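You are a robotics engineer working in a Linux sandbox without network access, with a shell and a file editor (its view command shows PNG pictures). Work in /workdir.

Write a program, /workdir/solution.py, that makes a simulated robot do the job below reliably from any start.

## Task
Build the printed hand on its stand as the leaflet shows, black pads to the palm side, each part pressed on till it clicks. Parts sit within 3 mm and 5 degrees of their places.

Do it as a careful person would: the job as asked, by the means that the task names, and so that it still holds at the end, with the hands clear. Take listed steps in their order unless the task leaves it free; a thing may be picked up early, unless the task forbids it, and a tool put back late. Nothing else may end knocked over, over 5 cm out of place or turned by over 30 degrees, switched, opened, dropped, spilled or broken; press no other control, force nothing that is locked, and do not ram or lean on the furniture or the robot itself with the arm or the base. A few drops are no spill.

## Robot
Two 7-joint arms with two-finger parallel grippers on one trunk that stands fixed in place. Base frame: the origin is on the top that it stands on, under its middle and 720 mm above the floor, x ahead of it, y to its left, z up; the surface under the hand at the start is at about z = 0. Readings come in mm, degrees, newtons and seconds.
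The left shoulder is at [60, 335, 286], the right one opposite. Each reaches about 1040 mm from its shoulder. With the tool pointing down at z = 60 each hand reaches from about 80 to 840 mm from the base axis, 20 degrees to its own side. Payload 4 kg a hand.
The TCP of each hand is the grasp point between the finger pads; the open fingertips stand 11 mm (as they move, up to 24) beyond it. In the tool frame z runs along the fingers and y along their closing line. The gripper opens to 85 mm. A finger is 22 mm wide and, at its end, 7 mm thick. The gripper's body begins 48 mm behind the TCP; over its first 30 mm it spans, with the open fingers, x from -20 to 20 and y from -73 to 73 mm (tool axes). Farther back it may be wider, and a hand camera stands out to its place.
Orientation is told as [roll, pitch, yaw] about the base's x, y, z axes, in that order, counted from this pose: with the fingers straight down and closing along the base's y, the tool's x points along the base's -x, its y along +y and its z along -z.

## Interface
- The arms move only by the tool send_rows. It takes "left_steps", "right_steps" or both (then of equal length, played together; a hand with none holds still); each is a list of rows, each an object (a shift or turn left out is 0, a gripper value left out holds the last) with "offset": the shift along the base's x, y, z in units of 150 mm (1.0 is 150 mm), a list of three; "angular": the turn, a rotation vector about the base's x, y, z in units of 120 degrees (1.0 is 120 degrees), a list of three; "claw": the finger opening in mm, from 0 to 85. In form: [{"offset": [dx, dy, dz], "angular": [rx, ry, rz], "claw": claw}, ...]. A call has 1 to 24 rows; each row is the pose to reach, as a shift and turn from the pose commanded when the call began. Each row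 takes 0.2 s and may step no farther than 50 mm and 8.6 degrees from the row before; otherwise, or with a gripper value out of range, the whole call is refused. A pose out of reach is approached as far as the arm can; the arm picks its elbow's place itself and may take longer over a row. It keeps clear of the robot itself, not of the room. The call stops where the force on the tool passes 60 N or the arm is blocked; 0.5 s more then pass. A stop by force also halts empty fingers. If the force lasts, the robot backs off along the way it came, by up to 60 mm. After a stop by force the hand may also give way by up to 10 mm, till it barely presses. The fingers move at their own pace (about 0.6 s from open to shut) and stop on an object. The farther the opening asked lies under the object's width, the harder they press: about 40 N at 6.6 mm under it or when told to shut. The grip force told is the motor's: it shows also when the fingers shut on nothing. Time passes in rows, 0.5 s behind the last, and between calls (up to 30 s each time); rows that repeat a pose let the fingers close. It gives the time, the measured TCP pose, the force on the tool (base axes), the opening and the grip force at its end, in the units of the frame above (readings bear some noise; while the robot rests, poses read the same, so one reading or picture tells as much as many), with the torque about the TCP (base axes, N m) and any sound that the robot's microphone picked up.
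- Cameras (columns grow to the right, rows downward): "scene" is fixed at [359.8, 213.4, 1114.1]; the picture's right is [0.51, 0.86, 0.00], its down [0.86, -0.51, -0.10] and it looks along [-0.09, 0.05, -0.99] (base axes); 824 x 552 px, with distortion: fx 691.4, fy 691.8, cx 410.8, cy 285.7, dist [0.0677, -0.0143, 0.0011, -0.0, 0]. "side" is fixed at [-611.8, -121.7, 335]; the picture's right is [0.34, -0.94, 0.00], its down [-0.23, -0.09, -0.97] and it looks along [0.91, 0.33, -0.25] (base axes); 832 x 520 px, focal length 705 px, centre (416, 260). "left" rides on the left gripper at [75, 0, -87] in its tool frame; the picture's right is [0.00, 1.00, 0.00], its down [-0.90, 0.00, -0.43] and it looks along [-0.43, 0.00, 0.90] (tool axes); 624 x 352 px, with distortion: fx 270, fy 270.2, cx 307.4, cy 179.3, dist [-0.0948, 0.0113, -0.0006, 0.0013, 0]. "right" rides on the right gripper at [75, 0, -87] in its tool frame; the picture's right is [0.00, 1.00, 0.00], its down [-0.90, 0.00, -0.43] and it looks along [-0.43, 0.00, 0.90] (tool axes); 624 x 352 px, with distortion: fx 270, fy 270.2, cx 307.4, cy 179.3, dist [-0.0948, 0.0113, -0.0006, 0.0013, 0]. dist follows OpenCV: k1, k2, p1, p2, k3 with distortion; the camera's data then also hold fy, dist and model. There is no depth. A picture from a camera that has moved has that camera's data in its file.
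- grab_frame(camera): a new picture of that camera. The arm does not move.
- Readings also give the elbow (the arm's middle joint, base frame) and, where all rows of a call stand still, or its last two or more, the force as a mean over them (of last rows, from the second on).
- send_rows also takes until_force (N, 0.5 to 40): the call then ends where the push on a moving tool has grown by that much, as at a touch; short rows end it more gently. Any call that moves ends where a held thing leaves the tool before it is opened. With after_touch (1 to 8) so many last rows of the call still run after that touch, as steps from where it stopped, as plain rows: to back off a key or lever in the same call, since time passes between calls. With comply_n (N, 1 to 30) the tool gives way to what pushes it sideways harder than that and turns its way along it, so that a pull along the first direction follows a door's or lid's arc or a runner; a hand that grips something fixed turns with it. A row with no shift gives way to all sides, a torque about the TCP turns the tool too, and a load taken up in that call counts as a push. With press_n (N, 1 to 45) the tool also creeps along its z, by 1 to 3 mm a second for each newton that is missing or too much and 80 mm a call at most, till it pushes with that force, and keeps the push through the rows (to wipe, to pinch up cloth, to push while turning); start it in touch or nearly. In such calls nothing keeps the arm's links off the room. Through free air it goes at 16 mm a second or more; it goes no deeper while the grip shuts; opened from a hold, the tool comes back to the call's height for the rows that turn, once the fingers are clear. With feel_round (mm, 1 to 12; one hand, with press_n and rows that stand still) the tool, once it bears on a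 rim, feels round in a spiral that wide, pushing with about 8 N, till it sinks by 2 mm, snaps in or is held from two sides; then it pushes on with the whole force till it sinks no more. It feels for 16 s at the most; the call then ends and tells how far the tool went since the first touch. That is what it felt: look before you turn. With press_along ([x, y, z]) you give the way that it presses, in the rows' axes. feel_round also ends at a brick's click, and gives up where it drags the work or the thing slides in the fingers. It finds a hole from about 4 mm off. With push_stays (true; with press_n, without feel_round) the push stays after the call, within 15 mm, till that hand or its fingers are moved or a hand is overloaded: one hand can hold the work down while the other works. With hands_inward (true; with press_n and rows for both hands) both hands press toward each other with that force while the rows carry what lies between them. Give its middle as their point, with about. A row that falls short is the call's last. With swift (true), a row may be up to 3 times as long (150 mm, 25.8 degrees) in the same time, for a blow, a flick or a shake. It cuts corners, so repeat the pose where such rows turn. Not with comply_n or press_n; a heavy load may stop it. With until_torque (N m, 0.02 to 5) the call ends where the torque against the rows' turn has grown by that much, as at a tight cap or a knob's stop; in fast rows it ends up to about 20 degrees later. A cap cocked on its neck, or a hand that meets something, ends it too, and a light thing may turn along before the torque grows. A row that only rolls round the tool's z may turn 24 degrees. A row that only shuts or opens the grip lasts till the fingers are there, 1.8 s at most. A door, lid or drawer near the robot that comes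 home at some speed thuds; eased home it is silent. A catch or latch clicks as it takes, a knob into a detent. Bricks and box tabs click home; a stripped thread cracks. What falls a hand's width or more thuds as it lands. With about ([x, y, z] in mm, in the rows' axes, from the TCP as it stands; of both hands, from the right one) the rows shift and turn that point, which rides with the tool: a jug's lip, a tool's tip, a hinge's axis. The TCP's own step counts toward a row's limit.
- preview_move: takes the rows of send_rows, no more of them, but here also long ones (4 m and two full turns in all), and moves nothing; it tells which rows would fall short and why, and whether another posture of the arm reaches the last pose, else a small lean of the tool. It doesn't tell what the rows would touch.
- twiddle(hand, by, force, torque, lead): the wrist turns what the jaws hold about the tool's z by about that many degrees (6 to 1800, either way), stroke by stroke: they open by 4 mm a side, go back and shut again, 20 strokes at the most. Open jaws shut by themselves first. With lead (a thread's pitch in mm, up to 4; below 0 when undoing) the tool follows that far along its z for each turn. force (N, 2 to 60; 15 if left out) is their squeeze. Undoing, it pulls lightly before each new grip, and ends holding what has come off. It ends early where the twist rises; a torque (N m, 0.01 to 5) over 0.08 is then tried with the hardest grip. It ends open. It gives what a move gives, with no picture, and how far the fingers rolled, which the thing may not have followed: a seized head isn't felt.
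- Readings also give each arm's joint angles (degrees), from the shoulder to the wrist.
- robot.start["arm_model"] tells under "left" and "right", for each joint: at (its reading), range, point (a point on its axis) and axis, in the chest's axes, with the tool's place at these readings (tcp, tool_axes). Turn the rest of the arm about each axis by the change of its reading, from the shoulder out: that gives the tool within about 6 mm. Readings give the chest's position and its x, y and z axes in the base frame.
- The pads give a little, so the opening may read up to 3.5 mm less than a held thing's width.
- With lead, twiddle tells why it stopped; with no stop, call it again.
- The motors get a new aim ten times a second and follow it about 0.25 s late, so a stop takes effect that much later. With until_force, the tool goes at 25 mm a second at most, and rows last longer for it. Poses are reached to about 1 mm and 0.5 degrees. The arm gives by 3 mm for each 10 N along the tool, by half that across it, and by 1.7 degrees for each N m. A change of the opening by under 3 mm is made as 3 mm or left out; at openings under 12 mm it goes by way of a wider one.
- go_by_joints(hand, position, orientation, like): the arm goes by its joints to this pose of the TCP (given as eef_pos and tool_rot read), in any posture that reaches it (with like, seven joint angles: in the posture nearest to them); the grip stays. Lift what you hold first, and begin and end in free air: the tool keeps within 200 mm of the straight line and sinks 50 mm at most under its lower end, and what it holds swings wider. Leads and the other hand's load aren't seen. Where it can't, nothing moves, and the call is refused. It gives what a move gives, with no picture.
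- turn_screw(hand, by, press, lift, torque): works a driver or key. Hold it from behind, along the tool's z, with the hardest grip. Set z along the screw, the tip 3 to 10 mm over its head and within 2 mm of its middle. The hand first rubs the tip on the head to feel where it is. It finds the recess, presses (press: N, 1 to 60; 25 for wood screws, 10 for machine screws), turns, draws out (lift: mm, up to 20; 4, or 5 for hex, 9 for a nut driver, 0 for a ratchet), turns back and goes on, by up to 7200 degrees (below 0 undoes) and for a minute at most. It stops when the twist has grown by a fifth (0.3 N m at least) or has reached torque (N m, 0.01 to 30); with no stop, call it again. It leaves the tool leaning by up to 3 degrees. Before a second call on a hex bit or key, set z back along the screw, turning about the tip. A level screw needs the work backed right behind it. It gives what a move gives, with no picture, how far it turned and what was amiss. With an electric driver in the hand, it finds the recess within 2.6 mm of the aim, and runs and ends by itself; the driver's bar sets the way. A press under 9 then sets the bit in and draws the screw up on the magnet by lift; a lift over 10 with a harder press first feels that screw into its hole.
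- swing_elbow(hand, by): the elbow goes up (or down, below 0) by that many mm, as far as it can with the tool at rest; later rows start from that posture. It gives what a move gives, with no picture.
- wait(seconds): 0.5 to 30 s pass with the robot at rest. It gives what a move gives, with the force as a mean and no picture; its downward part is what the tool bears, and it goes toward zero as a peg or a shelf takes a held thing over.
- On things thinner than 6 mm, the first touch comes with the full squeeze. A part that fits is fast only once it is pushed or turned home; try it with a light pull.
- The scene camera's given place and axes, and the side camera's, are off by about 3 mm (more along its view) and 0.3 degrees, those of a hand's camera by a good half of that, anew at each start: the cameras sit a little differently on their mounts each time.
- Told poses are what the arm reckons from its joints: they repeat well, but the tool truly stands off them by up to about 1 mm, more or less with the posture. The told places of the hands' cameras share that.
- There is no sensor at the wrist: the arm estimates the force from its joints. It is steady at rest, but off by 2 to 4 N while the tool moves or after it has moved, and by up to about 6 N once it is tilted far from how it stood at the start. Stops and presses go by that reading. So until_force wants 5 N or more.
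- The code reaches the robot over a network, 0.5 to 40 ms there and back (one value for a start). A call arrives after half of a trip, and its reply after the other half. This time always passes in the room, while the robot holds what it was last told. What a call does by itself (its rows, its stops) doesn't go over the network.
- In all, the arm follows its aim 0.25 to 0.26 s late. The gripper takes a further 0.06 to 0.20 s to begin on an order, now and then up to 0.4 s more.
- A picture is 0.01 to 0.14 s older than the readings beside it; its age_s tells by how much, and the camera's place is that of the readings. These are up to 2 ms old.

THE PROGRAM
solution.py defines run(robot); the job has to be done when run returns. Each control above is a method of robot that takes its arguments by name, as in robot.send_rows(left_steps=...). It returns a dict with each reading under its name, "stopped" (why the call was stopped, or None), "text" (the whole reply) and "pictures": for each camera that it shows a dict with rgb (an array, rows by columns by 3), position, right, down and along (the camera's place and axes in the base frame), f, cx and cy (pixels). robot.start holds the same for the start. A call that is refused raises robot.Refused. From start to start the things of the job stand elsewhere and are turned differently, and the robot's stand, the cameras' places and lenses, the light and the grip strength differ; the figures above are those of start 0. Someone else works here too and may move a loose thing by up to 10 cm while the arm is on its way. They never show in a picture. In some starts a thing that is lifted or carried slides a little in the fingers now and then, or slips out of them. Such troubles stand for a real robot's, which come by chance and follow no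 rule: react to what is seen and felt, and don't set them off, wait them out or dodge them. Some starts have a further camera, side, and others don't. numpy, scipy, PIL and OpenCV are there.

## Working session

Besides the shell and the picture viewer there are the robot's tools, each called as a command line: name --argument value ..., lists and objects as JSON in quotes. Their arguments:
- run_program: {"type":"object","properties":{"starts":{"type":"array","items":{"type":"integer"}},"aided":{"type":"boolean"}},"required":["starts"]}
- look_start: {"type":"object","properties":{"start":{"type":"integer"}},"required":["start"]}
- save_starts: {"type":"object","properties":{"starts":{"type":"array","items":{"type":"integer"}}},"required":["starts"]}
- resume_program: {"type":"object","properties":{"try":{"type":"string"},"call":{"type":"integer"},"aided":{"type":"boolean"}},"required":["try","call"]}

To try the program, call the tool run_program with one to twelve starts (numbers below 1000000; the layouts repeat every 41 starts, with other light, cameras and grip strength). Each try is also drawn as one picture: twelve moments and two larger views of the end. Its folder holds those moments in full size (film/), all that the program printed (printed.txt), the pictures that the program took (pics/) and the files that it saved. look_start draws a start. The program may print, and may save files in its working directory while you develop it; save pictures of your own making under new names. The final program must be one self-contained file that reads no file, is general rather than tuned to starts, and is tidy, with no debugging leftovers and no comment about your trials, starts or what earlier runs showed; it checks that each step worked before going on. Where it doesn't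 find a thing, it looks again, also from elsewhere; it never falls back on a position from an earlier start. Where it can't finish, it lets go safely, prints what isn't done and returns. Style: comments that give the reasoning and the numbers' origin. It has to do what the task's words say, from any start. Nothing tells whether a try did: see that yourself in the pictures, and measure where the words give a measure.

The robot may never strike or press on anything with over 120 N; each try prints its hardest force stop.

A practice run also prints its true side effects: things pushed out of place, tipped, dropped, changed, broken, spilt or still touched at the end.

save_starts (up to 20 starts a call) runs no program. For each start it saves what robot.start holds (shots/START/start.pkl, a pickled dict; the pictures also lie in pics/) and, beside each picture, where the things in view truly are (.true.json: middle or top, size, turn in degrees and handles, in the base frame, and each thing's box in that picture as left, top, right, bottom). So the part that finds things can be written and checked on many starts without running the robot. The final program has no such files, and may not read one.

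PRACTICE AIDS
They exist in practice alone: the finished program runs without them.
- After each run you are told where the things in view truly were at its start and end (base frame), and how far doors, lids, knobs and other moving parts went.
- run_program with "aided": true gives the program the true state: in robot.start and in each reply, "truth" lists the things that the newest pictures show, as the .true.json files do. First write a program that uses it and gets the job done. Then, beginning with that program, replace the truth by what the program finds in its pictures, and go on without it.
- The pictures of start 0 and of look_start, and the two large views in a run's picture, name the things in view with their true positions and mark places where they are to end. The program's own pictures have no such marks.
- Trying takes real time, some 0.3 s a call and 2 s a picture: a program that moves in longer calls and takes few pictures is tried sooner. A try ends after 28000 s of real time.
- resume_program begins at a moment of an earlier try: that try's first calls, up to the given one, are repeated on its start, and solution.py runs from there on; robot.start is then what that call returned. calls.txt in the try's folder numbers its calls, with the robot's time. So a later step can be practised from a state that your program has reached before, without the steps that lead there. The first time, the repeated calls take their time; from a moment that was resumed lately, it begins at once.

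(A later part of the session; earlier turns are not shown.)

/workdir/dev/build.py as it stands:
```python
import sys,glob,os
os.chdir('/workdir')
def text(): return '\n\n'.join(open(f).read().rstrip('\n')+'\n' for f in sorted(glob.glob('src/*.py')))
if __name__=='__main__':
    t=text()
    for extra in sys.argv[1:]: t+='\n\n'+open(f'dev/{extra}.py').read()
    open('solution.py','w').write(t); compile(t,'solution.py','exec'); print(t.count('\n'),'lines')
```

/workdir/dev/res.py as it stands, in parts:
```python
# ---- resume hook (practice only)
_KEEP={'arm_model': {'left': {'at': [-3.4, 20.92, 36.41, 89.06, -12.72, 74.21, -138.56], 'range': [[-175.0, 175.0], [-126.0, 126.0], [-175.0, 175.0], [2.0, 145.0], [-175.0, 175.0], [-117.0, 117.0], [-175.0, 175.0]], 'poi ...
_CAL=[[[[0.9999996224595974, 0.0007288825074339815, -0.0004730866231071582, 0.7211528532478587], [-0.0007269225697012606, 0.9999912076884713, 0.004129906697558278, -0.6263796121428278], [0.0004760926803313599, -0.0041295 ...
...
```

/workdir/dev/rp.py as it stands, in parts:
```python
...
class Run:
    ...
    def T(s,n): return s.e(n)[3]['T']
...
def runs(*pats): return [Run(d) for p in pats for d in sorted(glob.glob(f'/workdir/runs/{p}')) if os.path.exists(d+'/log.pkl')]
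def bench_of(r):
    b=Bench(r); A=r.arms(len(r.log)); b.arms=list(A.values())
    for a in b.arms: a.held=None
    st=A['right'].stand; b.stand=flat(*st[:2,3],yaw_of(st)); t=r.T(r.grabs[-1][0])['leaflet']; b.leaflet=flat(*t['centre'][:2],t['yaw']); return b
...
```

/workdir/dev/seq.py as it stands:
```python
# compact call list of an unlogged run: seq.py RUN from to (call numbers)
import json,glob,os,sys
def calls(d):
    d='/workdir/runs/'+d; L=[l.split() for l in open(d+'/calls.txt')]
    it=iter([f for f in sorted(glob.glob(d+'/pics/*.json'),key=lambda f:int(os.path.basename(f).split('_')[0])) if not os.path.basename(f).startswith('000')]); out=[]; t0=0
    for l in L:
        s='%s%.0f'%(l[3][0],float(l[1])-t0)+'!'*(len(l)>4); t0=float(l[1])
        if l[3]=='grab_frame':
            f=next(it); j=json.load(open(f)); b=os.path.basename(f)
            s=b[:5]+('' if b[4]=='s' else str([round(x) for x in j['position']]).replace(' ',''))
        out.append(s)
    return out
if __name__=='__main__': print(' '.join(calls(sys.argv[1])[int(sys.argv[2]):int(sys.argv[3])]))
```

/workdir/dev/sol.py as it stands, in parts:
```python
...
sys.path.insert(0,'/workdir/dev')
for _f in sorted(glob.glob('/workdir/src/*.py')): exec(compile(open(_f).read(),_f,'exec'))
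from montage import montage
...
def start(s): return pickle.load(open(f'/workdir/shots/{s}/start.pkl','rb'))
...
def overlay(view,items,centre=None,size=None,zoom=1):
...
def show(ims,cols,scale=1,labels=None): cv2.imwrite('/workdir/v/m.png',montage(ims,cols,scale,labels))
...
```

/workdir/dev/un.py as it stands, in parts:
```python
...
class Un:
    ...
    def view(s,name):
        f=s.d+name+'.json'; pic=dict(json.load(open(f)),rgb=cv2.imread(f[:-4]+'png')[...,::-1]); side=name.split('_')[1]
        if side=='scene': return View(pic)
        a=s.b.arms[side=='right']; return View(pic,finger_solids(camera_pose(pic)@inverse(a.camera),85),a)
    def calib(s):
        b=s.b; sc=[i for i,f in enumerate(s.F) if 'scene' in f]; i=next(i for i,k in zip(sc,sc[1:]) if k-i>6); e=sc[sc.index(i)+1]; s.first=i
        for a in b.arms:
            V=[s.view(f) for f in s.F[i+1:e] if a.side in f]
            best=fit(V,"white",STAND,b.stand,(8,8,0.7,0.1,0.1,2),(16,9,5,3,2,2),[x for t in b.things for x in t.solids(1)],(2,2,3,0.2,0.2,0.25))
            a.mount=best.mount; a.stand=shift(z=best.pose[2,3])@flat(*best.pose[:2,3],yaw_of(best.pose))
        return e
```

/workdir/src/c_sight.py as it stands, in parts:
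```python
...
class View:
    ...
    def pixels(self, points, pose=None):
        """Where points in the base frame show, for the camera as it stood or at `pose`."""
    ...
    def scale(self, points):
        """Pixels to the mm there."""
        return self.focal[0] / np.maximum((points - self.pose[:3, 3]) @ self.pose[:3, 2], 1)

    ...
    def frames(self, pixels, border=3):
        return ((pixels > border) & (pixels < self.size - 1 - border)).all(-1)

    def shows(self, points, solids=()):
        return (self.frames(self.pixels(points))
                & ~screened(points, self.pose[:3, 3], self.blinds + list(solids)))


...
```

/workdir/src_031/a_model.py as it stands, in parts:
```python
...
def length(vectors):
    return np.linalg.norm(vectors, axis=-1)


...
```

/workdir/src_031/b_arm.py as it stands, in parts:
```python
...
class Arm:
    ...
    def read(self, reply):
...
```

```bash
cd /workdir/dev; export OMP_NUM_THREADS=1 OPENBLAS_NUM_THREADS=1; sed -i "s#glob.glob('/workdir/src/\*.py')#glob.glob('/workdir/'+__import__('os').environ.get('SRC','src')+'/*.py')#" sol.py; SRC=src_031 python near.py $(seq 1 20) | cut -c1-120 | grep -v '^ok'; echo ---; SRC=src_027 python near.py $(seq 1 20) | cut -c1-120 | grep -v '^ok'; sed -n 20,40p near.py; grep -n "def trunk_solids" -A22 ../src/a_model.py; grep -n "def pillar" -A14 ../src/b_arm.py
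```

```text
FAIL 6 short yellow link R dir132 r64 ax60 cpu1  can't be gripped where it is")
FAIL 8 yellow fingertip L dir-110 r58 ax26 cpu1  can't be gripped where it is")
FAIL 9 long blue link M dir117 r59 ax85 cpu1  can't be gripped where it is")
FAIL 10 yellow fingertip M dir99 r60 ax73 cpu0  can't be gripped where it is")
FAIL 17 yellow fingertip M dir-69 r61 ax19 cpu1  can't be gripped where it is")
---
FAIL 6 short yellow link R dir132 r64 ax60 cpu1  can't be gripped where it is")
FAIL 8 yellow fingertip L dir-110 r58 ax26 cpu1  can't be gripped where it is")
FAIL 9 long blue link M dir117 r59 ax85 cpu1  can't be gripped where it is")
FAIL 10 yellow fingertip M dir99 r60 ax73 cpu1  can't be gripped where it is")
FAIL 17 yellow fingertip M dir-69 r61 ax19 cpu1  can't be gripped where it is")
    return j,part,f"{seed} {part.name} {'LRM'[kind]} dir{np.degrees(np.arctan2(u[1],u[0])):.0f} r{rad:.0f} ax{np.degrees(np.arccos(abs(P[:3,2]@u))):.0f}"
def one(seed):
    t0=time.time(); j,part,text=case(seed); b=j.bench
    try:
        for i in range(6):
            j.add(part)
            if part in b.built: break
    except (Setback,AssertionError) as e: j.log.append(repr(e)[-30:])
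    return part in b.built,f'{text} cpu{time.time()-t0:.0f} '+' '.join(j.log)
if __name__=='__main__':
    from multiprocessing import Pool
    for ok,l in Pool(2).imap(one,[int(a) for a in sys.argv[1:]]): print('ok' if ok else 'FAIL',l[:130],flush=True)
149:def trunk_solids(skin):
150-    """The mast between the arms: foot, cross plate, leaning tube and head (measured)."""
151-    base = np.eye(4)
152-    return [rod((0, 0, 0), (0, 0, 45), 50 + skin),
153-            box(base, (-115, -28, 85), (74, 28, 110), skin),
154-            box(base, (-115, -36, 85), (-45, 36, 122), skin),
155-            rod((0, 0, 110), (-170, 0, 760), 20 + skin),
156-            box(base, (-205, -55, 760), (-125, 55, 850), skin)]
157-
158-
159-# The stand is screwed to the bench, so the furniture is told in its frame: x to
160-# the thumb's side, y away from the PALM SIDE label. All measured in pictures.
161-TABLE_LOW, TABLE_HIGH = np.array([-650, -330]), np.array([650, 470])
162-PLATE = np.array([65, 45, 8])       # a top corner of the stand's plate
163-SEAT_HEIGHT = 26.0                  # top of its black block
164-# The leaflet's sloping board, told from the middle of the ground that it stands on.
165-BOARD = shift(0, -19, 135) @ spin([60, 0, 0])
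166-BOARD_HALF = np.array([210, 151, 0])
167-
168-
169-def wall_solids(stand):
170-    """Pegboard wall, the spools hanging on it and the side wall, with 35 mm to spare."""
171-    return [box(stand, (-2000, 478, -100), (2000, 900, 2000), 35),
122:    def pillar(self, skin):
123-        """The fixed column, its connector box behind, and the shoulder on top.
124-
125-        The robot itself keeps a hand 12 mm off the column's middle, but only 3 mm off its foot.
126-        """
127-        return [rod(self.base, self.base + (0, 0, 250), 47 + 0.6 * skin),
128-                rod(self.base + (0, 0, 56), self.base + (0, 0, 155), 47 + 2 * skin),
129-                box(shift(*self.base), (-68, -35, 0), (0, 35, 108), skin),
130-                rod(self.base + (0, 0, 265), self.base + (0, 0, 286), 68 + skin)]
131-
132-    # Moving.
133-
134-    def line(self, goal, start=None, step=ROW_MM):
135-        start = self.aim if start is None else start
136-        rows = max(length((goal - start)[:3, 3]) / step,
```

```bash
cd /workdir/dev; export OMP_NUM_THREADS=1 OPENBLAS_NUM_THREADS=1; cat > mkres.py <<'E'
from rp import *
r=Run(sys.argv[1]); b=bench_of(r); L=open('res.py').read().split('\n')
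L[1]='_KEEP='+repr({k:r.start[k] for k in('arm_model','chest position','chest axes')})
L[2]='_CAL='+repr([[a.mount.tolist(),a.stand.tolist()] for a in b.arms]); L[3]='_LEAF='+repr(b.leaflet.tolist()); L[4]='_N='+sys.argv[2]
open('res.py','w').write('\n'.join(L))
E
python mkres.py 032_start32813 12; cd ..; sed -n 644,651p runs/032_start32813/calls.txt | cut -c1-120; python dev/build.py hook res
```

```text
644 1386.0 s go_by_joints
645 1387.6 s go_by_joints
646 1388.5 s send_rows
647 1389.4 s send_rows
648 1390.2 s send_rows
649 1390.2 s grab_frame
650 1392.8 s go_by_joints
651 1394.2 s send_rows
2023 lines
```

```bash
cd /workdir; wc -l solution.py; tail -3 solution.py | cut -c1-120; ls runs | tail -3
```

```text
2023 solution.py
def run(robot):
    robot.start.update(_KEEP); robot.start['pictures']={c:robot.grab_frame(camera=c)['pictures'][c] for c in('left','rig
    _run2(robot)
032_start32821
032_start32830
032_start32836
```

resume_program --try "032_start32813" --call 648 --aided true

```text
start 32813: the program ran to its end; ended at 1631 s after 136 calls; force stops 0; side effects: none; picture: runs/033_start32813/film.png
truly, at the start (base frame, mm): white palm middle [153.0, -190.0, 47.0], turned -58.0 degrees; long yellow link middle [429.0, -548.0, 21.0], turned 7.0 degrees; long green link middle [91.0, -46.0, 25.0], turned -134.0 degrees; long blue link middle [394.0, -492.0, 26.0], turned -2.0 degrees; long orange link middle [470.0, -280.0, 24.0], turned 14.0 degrees; red thumb link middle [371.0, -358.0, 22.0], turned -68.0 degrees; short yellow link middle [285.0, -130.0, 16.0], turned -178.0 degrees; short green link middle [590.0, -429.0, 18.0], turned -11.0 degrees; short blue link middle [364.0, -434.0, 19.0], turned -149.0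 degrees; short orange link middle [564.0, -519.0, 18.0], turned -56.0 degrees; red thumb tip middle [495.0, -483.0, 15.0], turned 117.0 degrees; yellow fingertip middle [480.0, -389.0, 12.0], turned 57.0 degrees; green fingertip middle [390.0, -204.0, 13.0], turned -75.0 degrees; blue fingertip middle [303.0, -387.0, 13.0], turned -86.0 degrees; orange fingertip middle [209.0, 129.0, 13.0], turned 120.0 degrees; leaflet middle [481.0, -40.0, 133.0], turned -36.0 degrees
truly, at the end (base frame, mm): white palm middle [305.0, -281.0, 73.0], turned -45.0 degrees; long yellow link middle [270.0, -246.0, 131.0], turned -45.0 degrees; long green link middle [287.0, -263.0, 135.0], turned -45.0 degrees; long blue link middle [303.0, -279.0, 136.0], turned -45.0 degrees; long orange link middle [320.0, -296.0, 134.0], turned -44.0 degrees; red thumb link middle [340.0, -316.0, 88.0], turned -46.0 degrees; short yellow link middle [270.0, -246.0, 157.0], turned -45.0 degrees; short green link middle [287.0, -263.0, 167.0], turned -45.0 degrees; short blue link middle [303.0, -279.0, 171.0], turned -45.0 degrees; short orange link middle [320.0, -296.0, 166.0], turned -44.0 degrees; red thumb tip middle [340.0, -316.0, 115.0], turned -45.0 degrees; yellow fingertip middle [270.0, -246.0, 174.0], turned -45.0 degrees; green fingertip middle [287.0, -263.0, 188.0], turned -45.0 degrees; blue fingertip middle [303.0, -279.0, 193.0], turned -46.0 degrees; orange fingertip middle [320.0, -296.0, 186.0], turned -45.0 degrees; filament reel middle [414.0, 231.0, 634.0], turned -45.0 degrees
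The hand is built.
built 15 clock 1631.4 real 357 cpu 30
```

```bash
cd /workdir; grep -v "inspect\|search" runs/033_start32813/out.txt | head -22 | cut -c1-150; python dev/build.py; cp solution.py dev/solution_034.py; rm -rf src_034; cp -r src src_034; awk 'length>100' solution.py | wc -l; grep -n "open(\|pickle\|truth\|_KEEP" solution.py; python -m pyflakes solution.py 2>&1 | head
```

```text
[6 1397] survey orange fingertip g?397,-210 b7?302,-388 sure 1+12
[10 1405] recheck err[-1.8  0.4  0.5] yaw-1 tilt180/180 0.11
[12 1408] recheck err[-1.8  1.   0.5] yaw-1 tilt180/180 0.29
[15 1411] lift True orange fingertip right lean150/30 wid19 open36.0 cost57 w18.6
[18 1420] measure_hold err[-5.1 -0.7 -1. ] yaw-39 tilt90/92 0.78 change [-1.6  0.4  0.1] w18.2
[23 1426] set_down g?397,-210 b7?302,-388 o7?368,-465 sure 0+12
[30 1440] survey orange fingertip g?397,-210 b7?302,-388 sure 1+12
[33 1450] recheck err[-0.5  0.9  2.2] yaw111 tilt90/90 0.20
[35 1453] recheck err[-0.5  0.4  1.9] yaw111 tilt90/90 0.18
[37 1455] lift True orange fingertip right lean45/45 wid19 open36.0 cost45 w18.6
[40 1466] measure_hold err[ 0.1 -0.6 -0.1] yaw-1 tilt0/0 0.54 change [-0.4 -2.6 -0.2] w18.6
[45 1472] set_down g?397,-210 b7?302,-388 o7?369,-466 sure 0+12
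[52 1486] survey orange fingertip g?397,-210 b7?301,-387 sure 1+12
[56 1495] recheck err[-0.4 -0.8 -0.5] yaw0 tilt0/0 0.18
[58 1498] recheck err[-1.3 -0.7 -0.5] yaw-1 tilt0/0 0.14
[60 1500] lift True orange fingertip right lean0/0 wid19 open36.0 cost13 w18.2
[62 1508] measure_hold err[-2.   0.1 -2.6] yaw-0 tilt0/0 0.87 change [ 0.1 -2.6  0.2] w18.2
[65 1513] touch True at [0.5 0.1 8. ] F[0.2, -0.3, 1.6]
[66 1518] press FEEL at [-2.8  0.8 -2.3] F[0.1, -0.6, 2.5]
[68 1521] press_on orange fingertip err[ 0.1 -0.7 -0.7] yaw-0 tilt0/0
[75 1534] survey green fingertip b7?301,-387 sure 1+13
[78 1539] recheck err[ 1.2 -0.5 -0.5] yaw-0 tilt0/0 0.22
1927 lines
0
python3.13: No module named pyflakes
```

run_program --starts '[36900,36904,36907,36912,36916,36920,36924,36927,36931,36938]'

```text
start 36900: the program ran to its end; ended at 774 s after 369 calls; force stops 0; side effects: none; picture: runs/034_start36900/film.png
truly, at the start (base frame, mm): white palm middle [518.0, 511.0, 47.0], turned -157.0 degrees; long yellow link middle [209.0, -182.0, 21.0], turned -134.0 degrees; long green link middle [430.0, 159.0, 25.0], turned 125.0 degrees; long blue link middle [251.0, 248.0, 26.0], turned 81.0 degrees; long orange link middle [187.0, -37.0, 24.0], turned 19.0 degrees; red thumb link middle [437.0, 356.0, 22.0], turned 140.0 degrees; short yellow link middle [371.0, 452.0, 16.0], turned -134.0 degrees; short green link middle [123.0, 75.0, 18.0], turned -20.0 degrees; short blue link middle [291.0, 88.0, 19.0], turned 54.0 degrees; short orange link middle [223.0, -8.0, 18.0], turned 95.0 degrees; red thumb tip middle [194.0, 79.0, 15.0], turned 107.0 degrees; yellow fingertip middle [-30.0, -108.0, 12.0], turned 102.0 degrees; green fingertip middle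 [371.0, 367.0, 13.0], turned 154.0 degrees; blue fingertip middle [498.0, 251.0, 13.0], turned 42.0 degrees; orange fingertip middle [191.0, 166.0, 13.0], turned 18.0 degrees; leaflet middle [552.0, 79.0, 133.0], turned -139.0 degrees
truly, at the end (base frame, mm): white palm middle [285.0, 190.0, 73.0], turned -135.0 degrees; long yellow link middle [320.0, 225.0, 131.0], turned -135.0 degrees; long green link middle [303.0, 208.0, 135.0], turned -135.0 degrees; long blue link middle [287.0, 192.0, 136.0], turned -135.0 degrees; long orange link middle [270.0, 175.0, 134.0], turned -135.0 degrees; red thumb link middle [250.0, 155.0, 88.0], turned -135.0 degrees; short yellow link middle [320.0, 225.0, 157.0], turned -135.0 degrees; short green link middle [303.0, 208.0, 167.0], turned -135.0 degrees; short blue link middle [287.0, 192.0, 171.0], turned -134.0 degrees; short orange link middle [270.0, 175.0, 166.0], turned -135.0 degrees; red thumb tip middle [250.0, 155.0, 115.0], turned -135.0 degrees; yellow fingertip middle [320.0, 225.0, 174.0], turned -135.0 degrees; green fingertip middle [303.0, 208.0, 188.0], turned -135.0 degrees; blue fingertip middle [287.0, 192.0, 193.0], turned -134.0 degrees; orange fingertip middle [270.0, 175.0, 186.0], turned -135.0 degrees
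The hand is built.

start 36904: the program ran to its end; ended at 846 s after 428 calls; force stops 0; side effects: none; picture: runs/034_start36904/film.png
truly, at the start (base frame, mm): white palm middle [331.0, 228.0, 47.0], turned -109.0 degrees; long yellow link middle [237.0, -120.0, 21.0], turned 134.0 degrees; long green link middle [164.0, 140.0, 25.0], turned 129.0 degrees; long blue link middle [254.0, -358.0, 26.0], turned -28.0 degrees; long orange link middle [278.0, -622.0, 24.0], turned 46.0 degrees; red thumb link middle [370.0, -214.0, 22.0], turned 180.0 degrees; short yellow link middle [385.0, -172.0, 16.0], turned 124.0 degrees; short green link middle [306.0, -361.0, 18.0], turned 25.0 degrees; short blue link middle [354.0, -271.0, 19.0], turned 3.0 degrees; short orange link middle [360.0, -466.0, 18.0], turned -6.0 degrees; red thumb tip middle [233.0, -546.0, 15.0], turned -50.0 degrees; yellow fingertip middle [182.0, -631.0, 12.0], turned -105.0 degrees; green fingertip middle [72.0, -69.0, 13.0], turned -59.0 degrees; blue fingertip middle [272.0, 21.0, 13.0], turned -101.0 degrees; orange fingertip middle [129.0, -1.0, 13.0], turned -33.0 degrees; leaflet middle [529.0, -213.0, 133.0], turned -85.0 degrees
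truly, at the end (base frame, mm): white palm middle [267.0, -264.0, 73.0], turned -90.0 degrees; long yellow link middle [267.0, -215.0, 131.0], turned -90.0 degrees; long green link middle [267.0, -238.0, 135.0], turned -90.0 degrees; long blue link middle [267.0, -262.0, 136.0], turned -90.0 degrees; long orange link middle [267.0, -285.0, 134.0], turned -90.0 degrees; red thumb link middle [267.0, -314.0, 88.0], turned -90.0 degrees; short yellow link middle [267.0, -215.0, 157.0], turned -89.0 degrees; short green link middle [267.0, -238.0, 167.0], turned -91.0 degrees; short blue link middle [267.0, -262.0, 171.0], turned -90.0 degrees; short orange link middle [267.0, -285.0, 166.0], turned -90.0 degrees; red thumb tip middle [267.0, -314.0, 115.0], turned -90.0 degrees; yellow fingertip middle [267.0, -215.0, 174.0], turned -90.0 degrees; green fingertip middle [267.0, -238.0, 188.0], turned -90.0 degrees; blue fingertip middle [267.0, -262.0, 193.0], turned -90.0 degrees; orange fingertip middle [267.0, -285.0, 186.0], turned -90.0 degrees
Setback: the short green link isn't where it was.
The hand is built.

start 36907: the program ran to its end; ended at 897 s after 472 calls; force stops 0; side effects: none; picture: runs/034_start36907/film.png
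truly, at the start (base frame, mm): white palm middle [183.0, 169.0, 47.0], turned -11.0 degrees; long yellow link middle [387.0, -148.0, 21.0], turned -128.0 degrees; long green link middle [441.0, 110.0, 25.0], turned -4.0 degrees; long blue link middle [316.0, -385.0, 26.0], turned -146.0 degrees; long orange link middle [77.0, -461.0, 24.0], turned -163.0 degrees; red thumb link middle [196.0, -45.0, 22.0], turned -148.0 degrees; short yellow link middle [239.0, -258.0, 16.0], turned 43.0 degrees; short green link middle [82.0, -527.0, 18.0], turned 95.0 degrees; short blue link middle [272.0, -631.0, 19.0], turned -177.0 degrees; short orange link middle [250.0, -393.0, 18.0], turned -106.0 degrees; red thumb tip middle [324.0, -486.0, 15.0], turned 161.0 degrees; yellow fingertip middle [220.0, -487.0, 12.0], turned -87.0 degrees; green fingertip middle [199.0, 14.0, 13.0], turned 65.0 degrees; blue fingertip middle [267.0, 8.0, 13.0], turned -62.0 degrees; orange fingertip middle [361.0, 54.0, 13.0], turned -48.0 degrees; leaflet middle [560.0, -149.0, 133.0], turned -98.0 degrees
truly, at the end (base frame, mm): white palm middle [267.0, -164.0, 73.0], turned -90.0 degrees; long yellow link middle [267.0, -115.0, 131.0], turned -90.0 degrees; long blue link middle [267.0, -162.0, 136.0], turned -91.0 degrees; red thumb link middle [267.0, -214.0, 88.0], turned -90.0 degrees; short yellow link middle [267.0, -115.0, 157.0], turned -91.0 degrees; short green link middle [267.0, -138.0, 167.0], turned -90.0 degrees; short blue link middle [267.0, -162.0, 171.0], turned -90.0 degrees; short orange link middle [267.0, -185.0, 166.0], turned -90.0 degrees; red thumb tip middle [267.0, -214.0, 115.0], turned -91.0 degrees; yellow fingertip middle [267.0, -115.0, 174.0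], turned -90.0 degrees; green fingertip middle [267.0, -138.0, 188.0], turned -90.0 degrees; blue fingertip middle [267.0, -162.0, 193.0], turned -90.0 degrees; orange fingertip middle [267.0, -185.0, 186.0], turned -90.0 degrees
Setback: stopped (right hand): the held thing left the tool; the commanded pose is now the measured one.
The hand is built.

start 36912: the program ran to its end; ended at 598 s after 203 calls; force stops 0; side effects: none; picture: runs/034_start36912/film.png
truly, at the start (base frame, mm): white palm middle [323.0, 492.0, 47.0], turned -22.0 degrees; long yellow link middle [186.0, 71.0, 21.0], turned -176.0 degrees; long green link middle [241.0, 176.0, 25.0], turned 4.0 degrees; long blue link middle [280.0, -197.0, 26.0], turned 71.0 degrees; long orange link middle [221.0, -366.0, 24.0], turned 29.0 degrees; red thumb link middle [336.0, 151.0, 22.0], turned 144.0 degrees; short yellow link middle [184.0, -90.0, 16.0], turned -134.0 degrees; short green link middle [287.0, -137.0, 18.0], turned -142.0 degrees; short blue link middle [327.0, -215.0, 19.0], turned -127.0 degrees; short orange link middle [165.0, -229.0, 18.0], turned 173.0 degrees; red thumb tip middle [395.0, -307.0, 15.0], turned -32.0 degrees; yellow fingertip middle [188.0, -10.0, 12.0], turned -149.0 degrees; green fingertip middle [298.0, 282.0, 13.0], turned -20.0 degrees; blue fingertip middle [290.0, 358.0, 13.0], turned 53.0 degrees; orange fingertip middle [89.0, 28.0, 13.0], turned -143.0 degrees; leaflet middle [536.0, 5.0, 133.0], turned -89.0 degrees
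truly, at the end (base frame, mm): white palm middle [377.0, 490.0, 13.0], turned -14.0 degrees; long yellow link middle [186.0, 71.0, 21.0], turned -176.0 degrees; long green link middle [241.0, 176.0, 25.0], turned 4.0 degrees; long blue link middle [280.0, -197.0, 26.0], turned 71.0 degrees; long orange link middle [221.0, -366.0, 24.0], turned 29.0 degrees; red thumb link middle [336.0, 151.0, 22.0], turned 144.0 degrees; short yellow link middle [184.0, -90.0, 16.0], turned -134.0 degrees; short green link middle [287.0, -137.0, 18.0], turned -142.0 degrees; short blue link middle [327.0, -215.0, 19.0], turned -127.0 degrees; short orange link middle [165.0, -229.0, 18.0], turned 173.0 degrees; red thumb tip middle [395.0, -307.0, 15.0], turned -32.0 degrees; yellow fingertip middle [188.0, -10.0, 12.0], turned -149.0 degrees; green fingertip middle [298.0, 282.0, 13.0], turned -20.0 degrees; blue fingertip middle [290.0, 358.0, 13.0], turned 53.0 degrees; orange fingertip middle [89.0, 28.0, 13.0], turned -143.0 degrees
Setback: stopped (left hand): the held thing left the tool; the commanded pose is now the measured one.
Stopped: the palm isn't to be found.
Not pressed on: palm, thumb link, thumb tip, long yellow link, long orange link, long green link, long blue link, short yellow link, short orange link, short green link, short blue link, yellow fingertip, orange fingertip, green fingertip, blue fingertip.

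start 36916: the program ran to its end; ended at 863 s after 431 calls; force stops 0; side effects: none; picture: runs/034_start36916/film.png
truly, at the start (base frame, mm): white palm middle [76.0, 167.0, 47.0], turned 78.0 degrees; long yellow link middle [209.0, -304.0, 21.0], turned -103.0 degrees; long green link middle [388.0, 228.0, 25.0], turned 75.0 degrees; long blue link middle [137.0, -188.0, 26.0], turned -179.0 degrees; long orange link middle [400.0, -177.0, 24.0], turned 93.0 degrees; red thumb link middle [307.0, 142.0, 22.0], turned 13.0 degrees; short yellow link middle [184.0, 362.0, 16.0], turned 161.0 degrees; short green link middle [91.0, -7.0, 18.0], turned 97.0 degrees; short blue link middle [256.0, -235.0, 19.0], turned 137.0 degrees; short orange link middle [136.0, 141.0, 18.0], turned -16.0 degrees; red thumb tip middle [457.0, -159.0, 15.0], turned 106.0 degrees; yellow fingertip middle [127.0, -36.0, 12.0], turned -86.0 degrees; green fingertip middle [69.0, 47.0, 13.0], turned 41.0 degrees; blue fingertip middle [382.0, 176.0, 13.0], turned 109.0 degrees; orange fingertip middle [173.0, 36.0, 13.0], turned 156.0 degrees; leaflet middle [563.0, 112.0, 133.0], turned -88.0 degrees
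truly, at the end (base frame, mm): white palm middle [267.0, 36.0, 73.0], turned -90.0 degrees; long yellow link middle [267.0, 85.0, 131.0], turned -90.0 degrees; long green link middle [267.0, 62.0, 135.0], turned -91.0 degrees; long blue link middle [267.0, 38.0, 136.0], turned -90.0 degrees; long orange link middle [267.0, 15.0, 134.0], turned -90.0 degrees; red thumb link middle [267.0, -14.0, 88.0], turned -90.0 degrees; short yellow link middle [267.0, 85.0, 157.0], turned -90.0 degrees; short green link middle [267.0, 62.0, 167.0], turned -90.0 degrees; short blue link middle [267.0, 38.0, 171.0], turned -91.0 degrees; short orange link middle [267.0, 15.0, 166.0], turned -90.0 degrees; red thumb tip middle [267.0, -14.0, 115.0], turned -90.0 degrees; yellow fingertip middle [267.0, 85.0, 174.0], turned -90.0 degrees; green fingertip middle [267.0, 62.0, 188.0], turned -90.0 degrees; blue fingertip middle [267.0, 38.0, 193.0], turned -91.0 degrees; orange fingertip middle [267.0, 15.0, 186.0], turned -90.0 degrees
Setback: stopped (left hand): the held thing left the tool; the commanded pose is now the measured one.
The hand is built.

start 36920: the program ran to its end; ended at 894 s after 423 calls; force stops 0; side effects: none; picture: runs/034_start36920/film.png
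truly, at the start (base frame, mm): white palm middle [481.0, 150.0, 47.0], turned -110.0 degrees; long yellow link middle [240.0, -435.0, 21.0], turned 72.0 degrees; long green link middle [95.0, -7.0, 25.0], turned -160.0 degrees; long blue link middle [292.0, -291.0, 26.0], turned 99.0 degrees; long orange link middle [338.0, -401.0, 24.0], turned 30.0 degrees; red thumb link middle [300.0, 182.0, 22.0], turned 162.0 degrees; short yellow link middle [160.0, -122.0, 16.0], turned -64.0 degrees; short green link middle [204.0, -361.0, 18.0], turned -57.0 degrees; short blue link middle [424.0, -576.0, 19.0], turned 63.0 degrees; short orange link middle [182.0, -224.0, 18.0], turned 64.0 degrees; red thumb tip middle [167.0, -534.0, 15.0], turned -127.0 degrees; yellow fingertip middle [340.0, -241.0, 12.0], turned -49.0 degrees; green fingertip middle [392.0, -311.0, 13.0], turned -70.0 degrees; blue fingertip middle [270.0, 88.0, 13.0], turned 171.0 degrees; orange fingertip middle [394.0, -193.0, 13.0], turned 118.0 degrees; leaflet middle [543.0, -240.0, 133.0], turned -89.0 degrees
truly, at the end (base frame, mm): white palm middle [267.0, -164.0, 73.0], turned -90.0 degrees; long yellow link middle [267.0, -115.0, 131.0], turned -91.0 degrees; long green link middle [267.0, -138.0, 135.0], turned -91.0 degrees; long blue link middle [267.0, -162.0, 136.0], turned -90.0 degrees; long orange link middle [267.0, -185.0, 134.0], turned -90.0 degrees; red thumb link middle [267.0, -214.0, 88.0], turned -91.0 degrees; short yellow link middle [267.0, -115.0, 157.0], turned -90.0 degrees; short green link middle [267.0, -138.0, 167.0], turned -91.0 degrees; short blue link middle [267.0, -162.0, 171.0], turned -90.0 degrees; short orange link middle [267.0, -185.0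, 166.0], turned -90.0 degrees; red thumb tip middle [267.0, -214.0, 115.0], turned -90.0 degrees; yellow fingertip middle [267.0, -115.0, 174.0], turned -90.0 degrees; green fingertip middle [267.0, -138.0, 188.0], turned -91.0 degrees; blue fingertip middle [267.0, -162.0, 193.0], turned -90.0 degrees; orange fingertip middle [267.0, -185.0, 186.0], turned -91.0 degrees
The hand is built.

start 36924: the program ran to its end; ended at 944 s after 472 calls; force stops 0; side effects: none; picture: runs/034_start36924/film.png
truly, at the start (base frame, mm): white palm middle [161.0, 77.0, 47.0], turned -82.0 degrees; long yellow link middle [445.0, -495.0, 21.0], turned 94.0 degrees; long green link middle [267.0, -134.0, 25.0], turned -32.0 degrees; long blue link middle [393.0, -681.0, 26.0], turned 153.0 degrees; long orange link middle [396.0, -458.0, 24.0], turned -31.0 degrees; red thumb link middle [103.0, -187.0, 22.0], turned -54.0 degrees; short yellow link middle [99.0, -114.0, 16.0], turned -160.0 degrees; short green link middle [458.0, -373.0, 18.0], turned -52.0 degrees; short blue link middle [396.0, -315.0, 19.0], turned 37.0 degrees; short orange link middle [215.0, -319.0, 18.0], turned -81.0 degrees; red thumb tip middle [685.0, -464.0, 15.0], turned -118.0 degrees; yellow fingertip middle [526.0, -352.0, 12.0], turned 13.0 degrees; green fingertip middle [131.0, -31.0, 13.0], turned -164.0 degrees; blue fingertip middle [148.0, -337.0, 13.0], turned 43.0 degrees; orange fingertip middle [28.0, -88.0, 13.0], turned 129.0 degrees; leaflet middle [535.0, -108.0, 133.0], turned -40.0 degrees
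truly, at the end (base frame, mm): white palm middle [305.0, -281.0, 73.0], turned -45.0 degrees; long yellow link middle [270.0, -246.0, 131.0], turned -45.0 degrees; long green link middle [287.0, -262.0, 135.0], turned -44.0 degrees; long blue link middle [303.0, -279.0, 136.0], turned -45.0 degrees; long orange link middle [320.0, -296.0, 134.0], turned -45.0 degrees; red thumb link middle [340.0, -316.0, 88.0], turned -45.0 degrees; short yellow link middle [270.0, -246.0, 157.0], turned -45.0 degrees; short green link middle [287.0, -262.0, 167.0], turned -45.0 degrees; short blue link middle [303.0, -279.0, 171.0], turned -45.0 degrees; short orange link middle [320.0, -296.0, 166.0], turned -46.0 degrees; red thumb tip middle [340.0, -316.0, 115.0], turned -46.0 degrees; yellow fingertip middle [270.0, -246.0, 174.0], turned -45.0 degrees; green fingertip middle [287.0, -262.0, 188.0], turned -45.0 degrees; blue fingertip middle [303.0, -279.0, 193.0], turned -44.0 degrees; orange fingertip middle [320.0, -296.0, 186.0], turned -45.0 degrees; leaflet middle [535.0, -108.0, 133.0], turned -40.0 degrees
Setback: the short green link isn't where it was.
The hand is built.

start 36927: the program ran to its end; ended at 834 s after 389 calls; force stops 0; side effects: none; picture: runs/034_start36927/film.png
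truly, at the start (base frame, mm): white palm middle [100.0, 222.0, 47.0], turned -172.0 degrees; long yellow link middle [111.0, -210.0, 21.0], turned 153.0 degrees; long green link middle [138.0, 551.0, 25.0], turned 46.0 degrees; long blue link middle [280.0, -175.0, 26.0], turned 156.0 degrees; long orange link middle [189.0, -206.0, 24.0], turned 98.0 degrees; red thumb link middle [388.0, 143.0, 22.0], turned -1.0 degrees; short yellow link middle [318.0, 466.0, 16.0], turned -160.0 degrees; short green link middle [344.0, 8.0, 18.0], turned 73.0 degrees; short blue link middle [165.0, -310.0, 19.0], turned 179.0 degrees; short orange link middle [168.0, 20.0, 18.0], turned 123.0 degrees; red thumb tip middle [136.0, -106.0, 15.0], turned -97.0 degrees; yellow fingertip middle [249.0, -115.0, 12.0], turned 39.0 degrees; green fingertip middle [251.0, 655.0, 13.0], turned -56.0 degrees; blue fingertip middle [243.0, 337.0, 13.0], turned -120.0 degrees; orange fingertip middle [374.0, 395.0, 13.0], turned 116.0 degrees; leaflet middle [541.0, 36.0, 133.0], turned -98.0 degrees
truly, at the end (base frame, mm): white palm middle [267.0, 136.0, 73.0], turned -90.0 degrees; long yellow link middle [267.0, 185.0, 131.0], turned -90.0 degrees; long green link middle [267.0, 162.0, 135.0], turned -90.0 degrees; long blue link middle [267.0, 138.0, 136.0], turned -90.0 degrees; long orange link middle [267.0, 115.0, 134.0], turned -90.0 degrees; red thumb link middle [267.0, 86.0, 88.0], turned -90.0 degrees; short yellow link middle [267.0, 185.0, 157.0], turned -90.0 degrees; short green link middle [267.0, 162.0, 167.0], turned -90.0 degrees; short blue link middle [267.0, 138.0, 171.0], turned -90.0 degrees; short orange link middle [267.0, 115.0, 166.0], turned -91.0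 degrees; red thumb tip middle [267.0, 86.0, 115.0], turned -91.0 degrees; yellow fingertip middle [267.0, 185.0, 174.0], turned -90.0 degrees; green fingertip middle [267.0, 162.0, 188.0], turned -90.0 degrees; blue fingertip middle [267.0, 138.0, 193.0], turned -90.0 degrees; orange fingertip middle [267.0, 115.0, 186.0], turned -90.0 degrees
The hand is built.

start 36931: the program ran to its end; ended at 1013 s after 486 calls; force stops 0; side effects: none; picture: runs/034_start36931/film.png
truly, at the start (base frame, mm): white palm middle [37.0, -83.0, 47.0], turned -140.0 degrees; long yellow link middle [178.0, -86.0, 21.0], turned 90.0 degrees; long green link middle [18.0, -183.0, 25.0], turned 161.0 degrees; long blue link middle [428.0, -536.0, 26.0], turned 85.0 degrees; long orange link middle [153.0, -366.0, 24.0], turned 165.0 degrees; red thumb link middle [163.0, -277.0, 22.0], turned -167.0 degrees; short yellow link middle [277.0, -91.0, 16.0], turned 165.0 degrees; short green link middle [482.0, -454.0, 18.0], turned -107.0 degrees; short blue link middle [426.0, -377.0, 19.0], turned -19.0 degrees; short orange link middle [346.0, -634.0, 18.0], turned 50.0 degrees; red thumb tip middle [62.0, -136.0, 15.0], turned -10.0 degrees; yellow fingertip middle [491.0, -522.0, 12.0], turned 49.0 degrees; green fingertip middle [335.0, -145.0, 13.0], turned 152.0 degrees; blue fingertip middle [-108.0, -96.0, 13.0], turned -124.0 degrees; orange fingertip middle [321.0, -275.0, 13.0], turned -92.0 degrees; leaflet middle [446.0, -43.0, 133.0], turned -42.0 degrees
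truly, at the end (base frame, mm): white palm middle [234.0, -210.0, 73.0], turned -45.0 degrees; long yellow link middle [199.0, -175.0, 131.0], turned -45.0 degrees; long green link middle [216.0, -192.0, 135.0], turned -44.0 degrees; long blue link middle [233.0, -208.0, 136.0], turned -45.0 degrees; long orange link middle [249.0, -225.0, 134.0], turned -45.0 degrees; red thumb link middle [269.0, -245.0, 88.0], turned -45.0 degrees; short yellow link middle [199.0, -175.0, 157.0], turned -45.0 degrees; short green link middle [216.0, -192.0, 167.0], turned -45.0 degrees; short blue link middle [233.0, -208.0, 171.0], turned -45.0 degrees; short orange link middle [249.0, -225.0, 166.0], turned -45.0 degrees; red thumb tip middle [269.0, -245.0, 115.0], turned -44.0 degrees; yellow fingertip middle [199.0, -175.0, 174.0], turned -45.0 degrees; green fingertip middle [216.0, -192.0, 188.0], turned -45.0 degrees; blue fingertip middle [233.0, -208.0, 193.0], turned -45.0 degrees; orange fingertip middle [249.0, -225.0, 186.0], turned -45.0 degrees; leaflet middle [446.0, -43.0, 133.0], turned -42.0 degrees
The hand is built.

start 36938: the program ran to its end; ended at 721 s after 371 calls; force stops 0; side effects: none; picture: runs/034_start36938/film.png
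truly, at the start (base frame, mm): white palm middle [79.0, 120.0, 47.0], turned 52.0 degrees; long yellow link middle [487.0, -181.0, 21.0], turned -109.0 degrees; long green link middle [34.0, -128.0, 25.0], turned -109.0 degrees; long blue link middle [230.0, -362.0, 26.0], turned 173.0 degrees; long orange link middle [329.0, -541.0, 24.0], turned -165.0 degrees; red thumb link middle [366.0, -104.0, 22.0], turned -149.0 degrees; short yellow link middle [226.0, -121.0, 16.0], turned 57.0 degrees; short green link middle [291.0, -505.0, 18.0], turned 83.0 degrees; short blue link middle [472.0, -291.0, 19.0], turned -139.0 degrees; short orange link middle [374.0, -166.0, 18.0], turned -39.0 degrees; red thumb tip middle [411.0, -211.0, 15.0], turned -44.0 degrees; yellow fingertip middle [490.0, -449.0, 12.0], turned -27.0 degrees; green fingertip middle [206.0, 30.0, 13.0], turned -20.0 degrees; blue fingertip middle [214.0, -63.0, 13.0], turned -88.0 degrees; orange fingertip middle [-13.0, -101.0, 13.0], turned -122.0 degrees; leaflet middle [552.0, -50.0, 133.0], turned -42.0 degrees
truly, at the end (base frame, mm): white palm middle [305.0, -210.0, 73.0], turned -45.0 degrees; long yellow link middle [270.0, -175.0, 131.0], turned -45.0 degrees; long green link middle [287.0, -192.0, 135.0], turned -45.0 degrees; long blue link middle [303.0, -208.0, 136.0], turned -45.0 degrees; long orange link middle [320.0, -225.0, 134.0], turned -45.0 degrees; red thumb link middle [340.0, -245.0, 88.0], turned -45.0 degrees; short yellow link middle [270.0, -175.0, 157.0], turned -45.0 degrees; short green link middle [287.0, -192.0, 167.0], turned -45.0 degrees; short blue link middle [303.0, -208.0, 171.0], turned -45.0 degrees; short orange link middle [320.0, -225.0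, 166.0], turned -45.0 degrees; red thumb tip middle [340.0, -245.0, 115.0], turned -45.0 degrees; yellow fingertip middle [270.0, -175.0, 174.0], turned -45.0 degrees; green fingertip middle [287.0, -192.0, 188.0], turned -46.0 degrees; blue fingertip middle [303.0, -208.0, 193.0], turned -44.0 degrees; orange fingertip middle [320.0, -225.0, 186.0], turned -45.0 degrees
The hand is built.
```

```bash
cd /workdir; cat dev/un.py; ls runs | grep 017; cd dev; python seq.py 034_start36912 2>/dev/null | cut -c1-1500
```

```text
"""replay pictures of an unaided run"""
from fake import *
import os,re
class Un:
    def __init__(s,run):
        s.d='/workdir/runs/'+run+'/pics/'; n=int(run.split('start')[1])%41; s.n=n
        r=Fake(n); j=FJob(r); j.n=n; j.log=['']; j.rest=lambda a:None; j.get_bearings(); s.b=j.bench; s.j=j
        s.F=[os.path.basename(f)[:-5] for f in sorted(glob.glob(s.d+'*.json'),key=lambda f:int(os.path.basename(f).split('_')[0])) if 'true' not in f]
        s.F=[f for f in s.F if not f.startswith('000')]
    def view(s,name):
        f=s.d+name+'.json'; pic=dict(json.load(open(f)),rgb=cv2.imread(f[:-4]+'png')[...,::-1]); side=name.split('_')[1]
        if side=='scene': return View(pic)
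        a=s.b.arms[side=='right']; return View(pic,finger_solids(camera_pose(pic)@inverse(a.camera),85),a)
    def calib(s):
        b=s.b; sc=[i for i,f in enumerate(s.F) if 'scene' in f]; i=next(i for i,k in zip(sc,sc[1:]) if k-i>6); e=sc[sc.index(i)+1]; s.first=i
        for a in b.arms:
            V=[s.view(f) for f in s.F[i+1:e] if a.side in f]
            best=fit(V,"white",STAND,b.stand,(8,8,0.7,0.1,0.1,2),(16,9,5,3,2,2),[x for t in b.things for x in t.solids(1)],(2,2,3,0.2,0.2,0.25))
            a.mount=best.mount; a.stand=shift(z=best.pose[2,3])@flat(*best.pose[:2,3],yaw_of(best.pose))
        return e
017_start13
017_start15
017_start18
017_start19
```

View /workdir/runs/034_start36912/film.png

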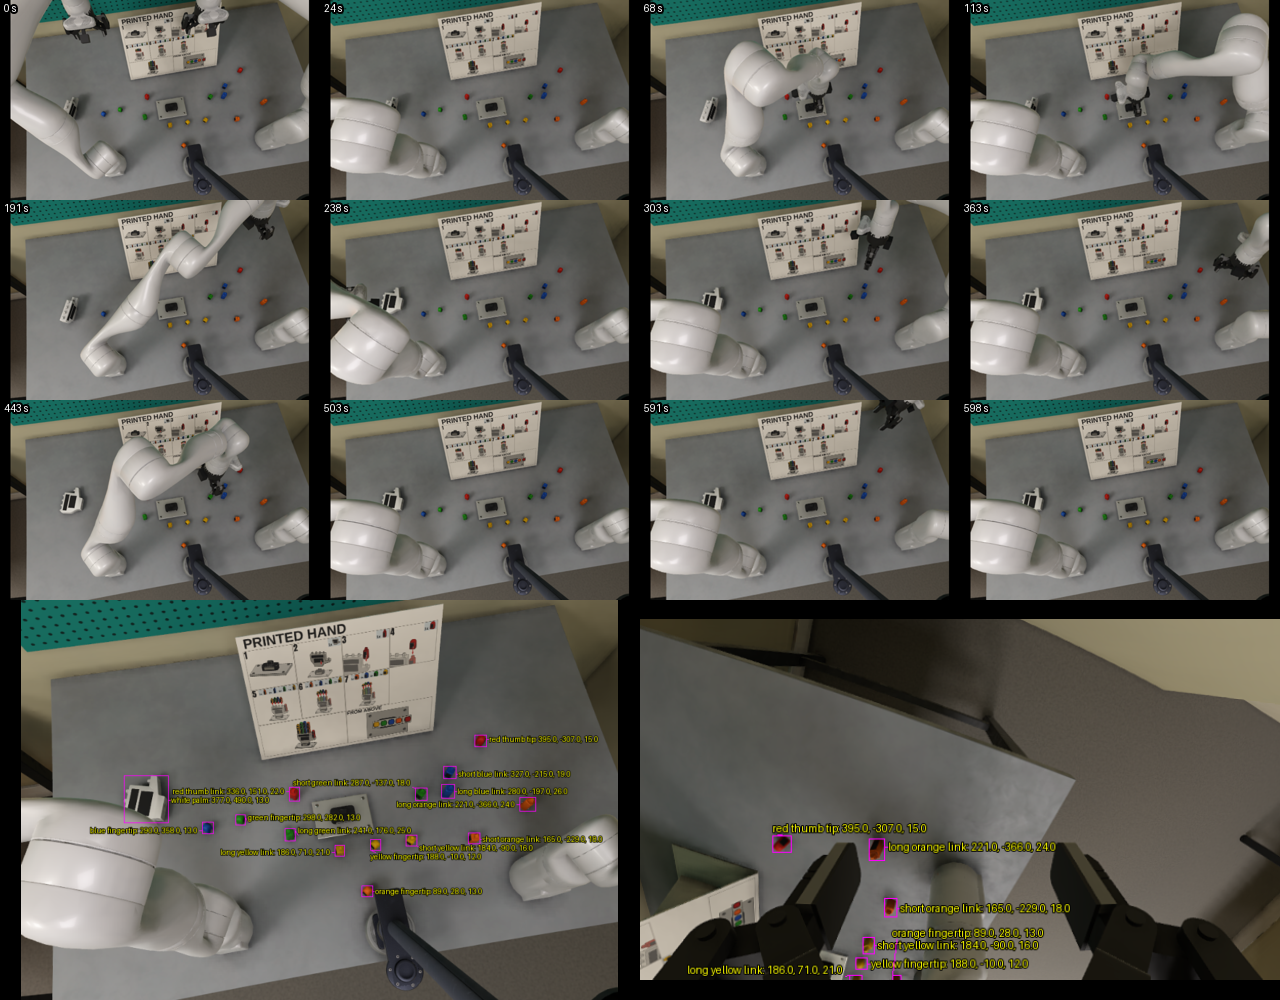

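```bash
cd /workdir/dev; export OMP_NUM_THREADS=1 OPENBLAS_NUM_THREADS=1; awk '$2>200 && $2<245' ../runs/034_start36912/calls.txt | tr '\n' ';' | cut -c1-900; echo; cat > t_p1.py <<'E'
from un import *
import rp
u=Un('034_start36912'); u.calib(); c=np.array([377,490,13.]); ims=[];labs=[]
for f in u.F:
    if int(f[:3])<u.first: continue
    pic=json.load(open(u.d+f+'.json')); d=length(np.array(pic['position'])-c)
    if d>450: continue
    v=u.view(f)
    if not v.frames(v.pixels([c]),20)[0]: continue
    s=int(170*v.scale(c)); im=overlay(v,[],c,s,1); ims.append(cv2.resize(im,(250,250),interpolation=cv2.INTER_CUBIC)); labs.append(f'{f} d{d:.0f}')
ims,labs=ims[-8:],labs[-8:]
for r in rp.runs('017*'):
    t=r.T(r.grabs[-1][0])['white palm']; print(r.name,t); c=np.array(t['centre']); k=0
    for e in r.grabs[::-1]:
        d=length(np.array(e[3]['cam']['position'])-c)
        if d>400: continue
        v=r.view(e[0])
        if not v.shows([c])[0] or not v.frames(v.pixels([c]),40)[0]: continue
        s=int(170*v.scale(c)); ims.append(cv2.resize(overlay(v,[],c,s,1),(250,250),interpolation=cv2.INTER_CUBIC)); labs.append(f'{r.name} {e[0]}'); k+=1
        if k==1: break
show(ims,6,1,labs)
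E
python t_p1.py
```

```text
59 205.0 s go_by_joints;60 205.0 s grab_frame;61 208.4 s send_rows;62 213.5 s go_by_joints;63 213.5 s grab_frame;64 216.5 s send_rows;65 216.6 s grab_frame;66 218.2 s send_rows;67 219.6 s send_rows;68 221.5 s go_by_joints;69 222.2 s send_rows;70 222.2 s grab_frame;71 227.4 s go_by_joints;72 228.7 s send_rows;73 228.7 s grab_frame;74 237.5 s go_by_joints;75 237.6 s grab_frame;

017_13 {'name': 'white palm', 'centre': [174.0, -191.0, 56.0], 'size': [122.0, 26.0, 94.0], 'yaw': -50.0, 'tilt': 66, 'foot_top_z': [-19.0, 131.0]}
017_15 {'name': 'white palm', 'centre': [388.0, -127.0, 29.0], 'size': [122.0, 26.0, 94.0], 'yaw': -108.0, 'tilt': 68, 'foot_top_z': [0.0, 59.0]}
017_18 {'name': 'white palm', 'centre': [409.0, 461.0, 41.0], 'size': [122.0, 26.0, 94.0], 'yaw': -91.0, 'tilt': 148, 'foot_top_z': [-6.0, 88.0]}
017_19 {'name': 'white palm', 'centre': [216.0, 83.0, 115.0], 'size': [122.0, 26.0, 94.0], 'yaw': -90.0, 'tilt': 0, 'foot_top_z': [68.0, 162.0]}
```

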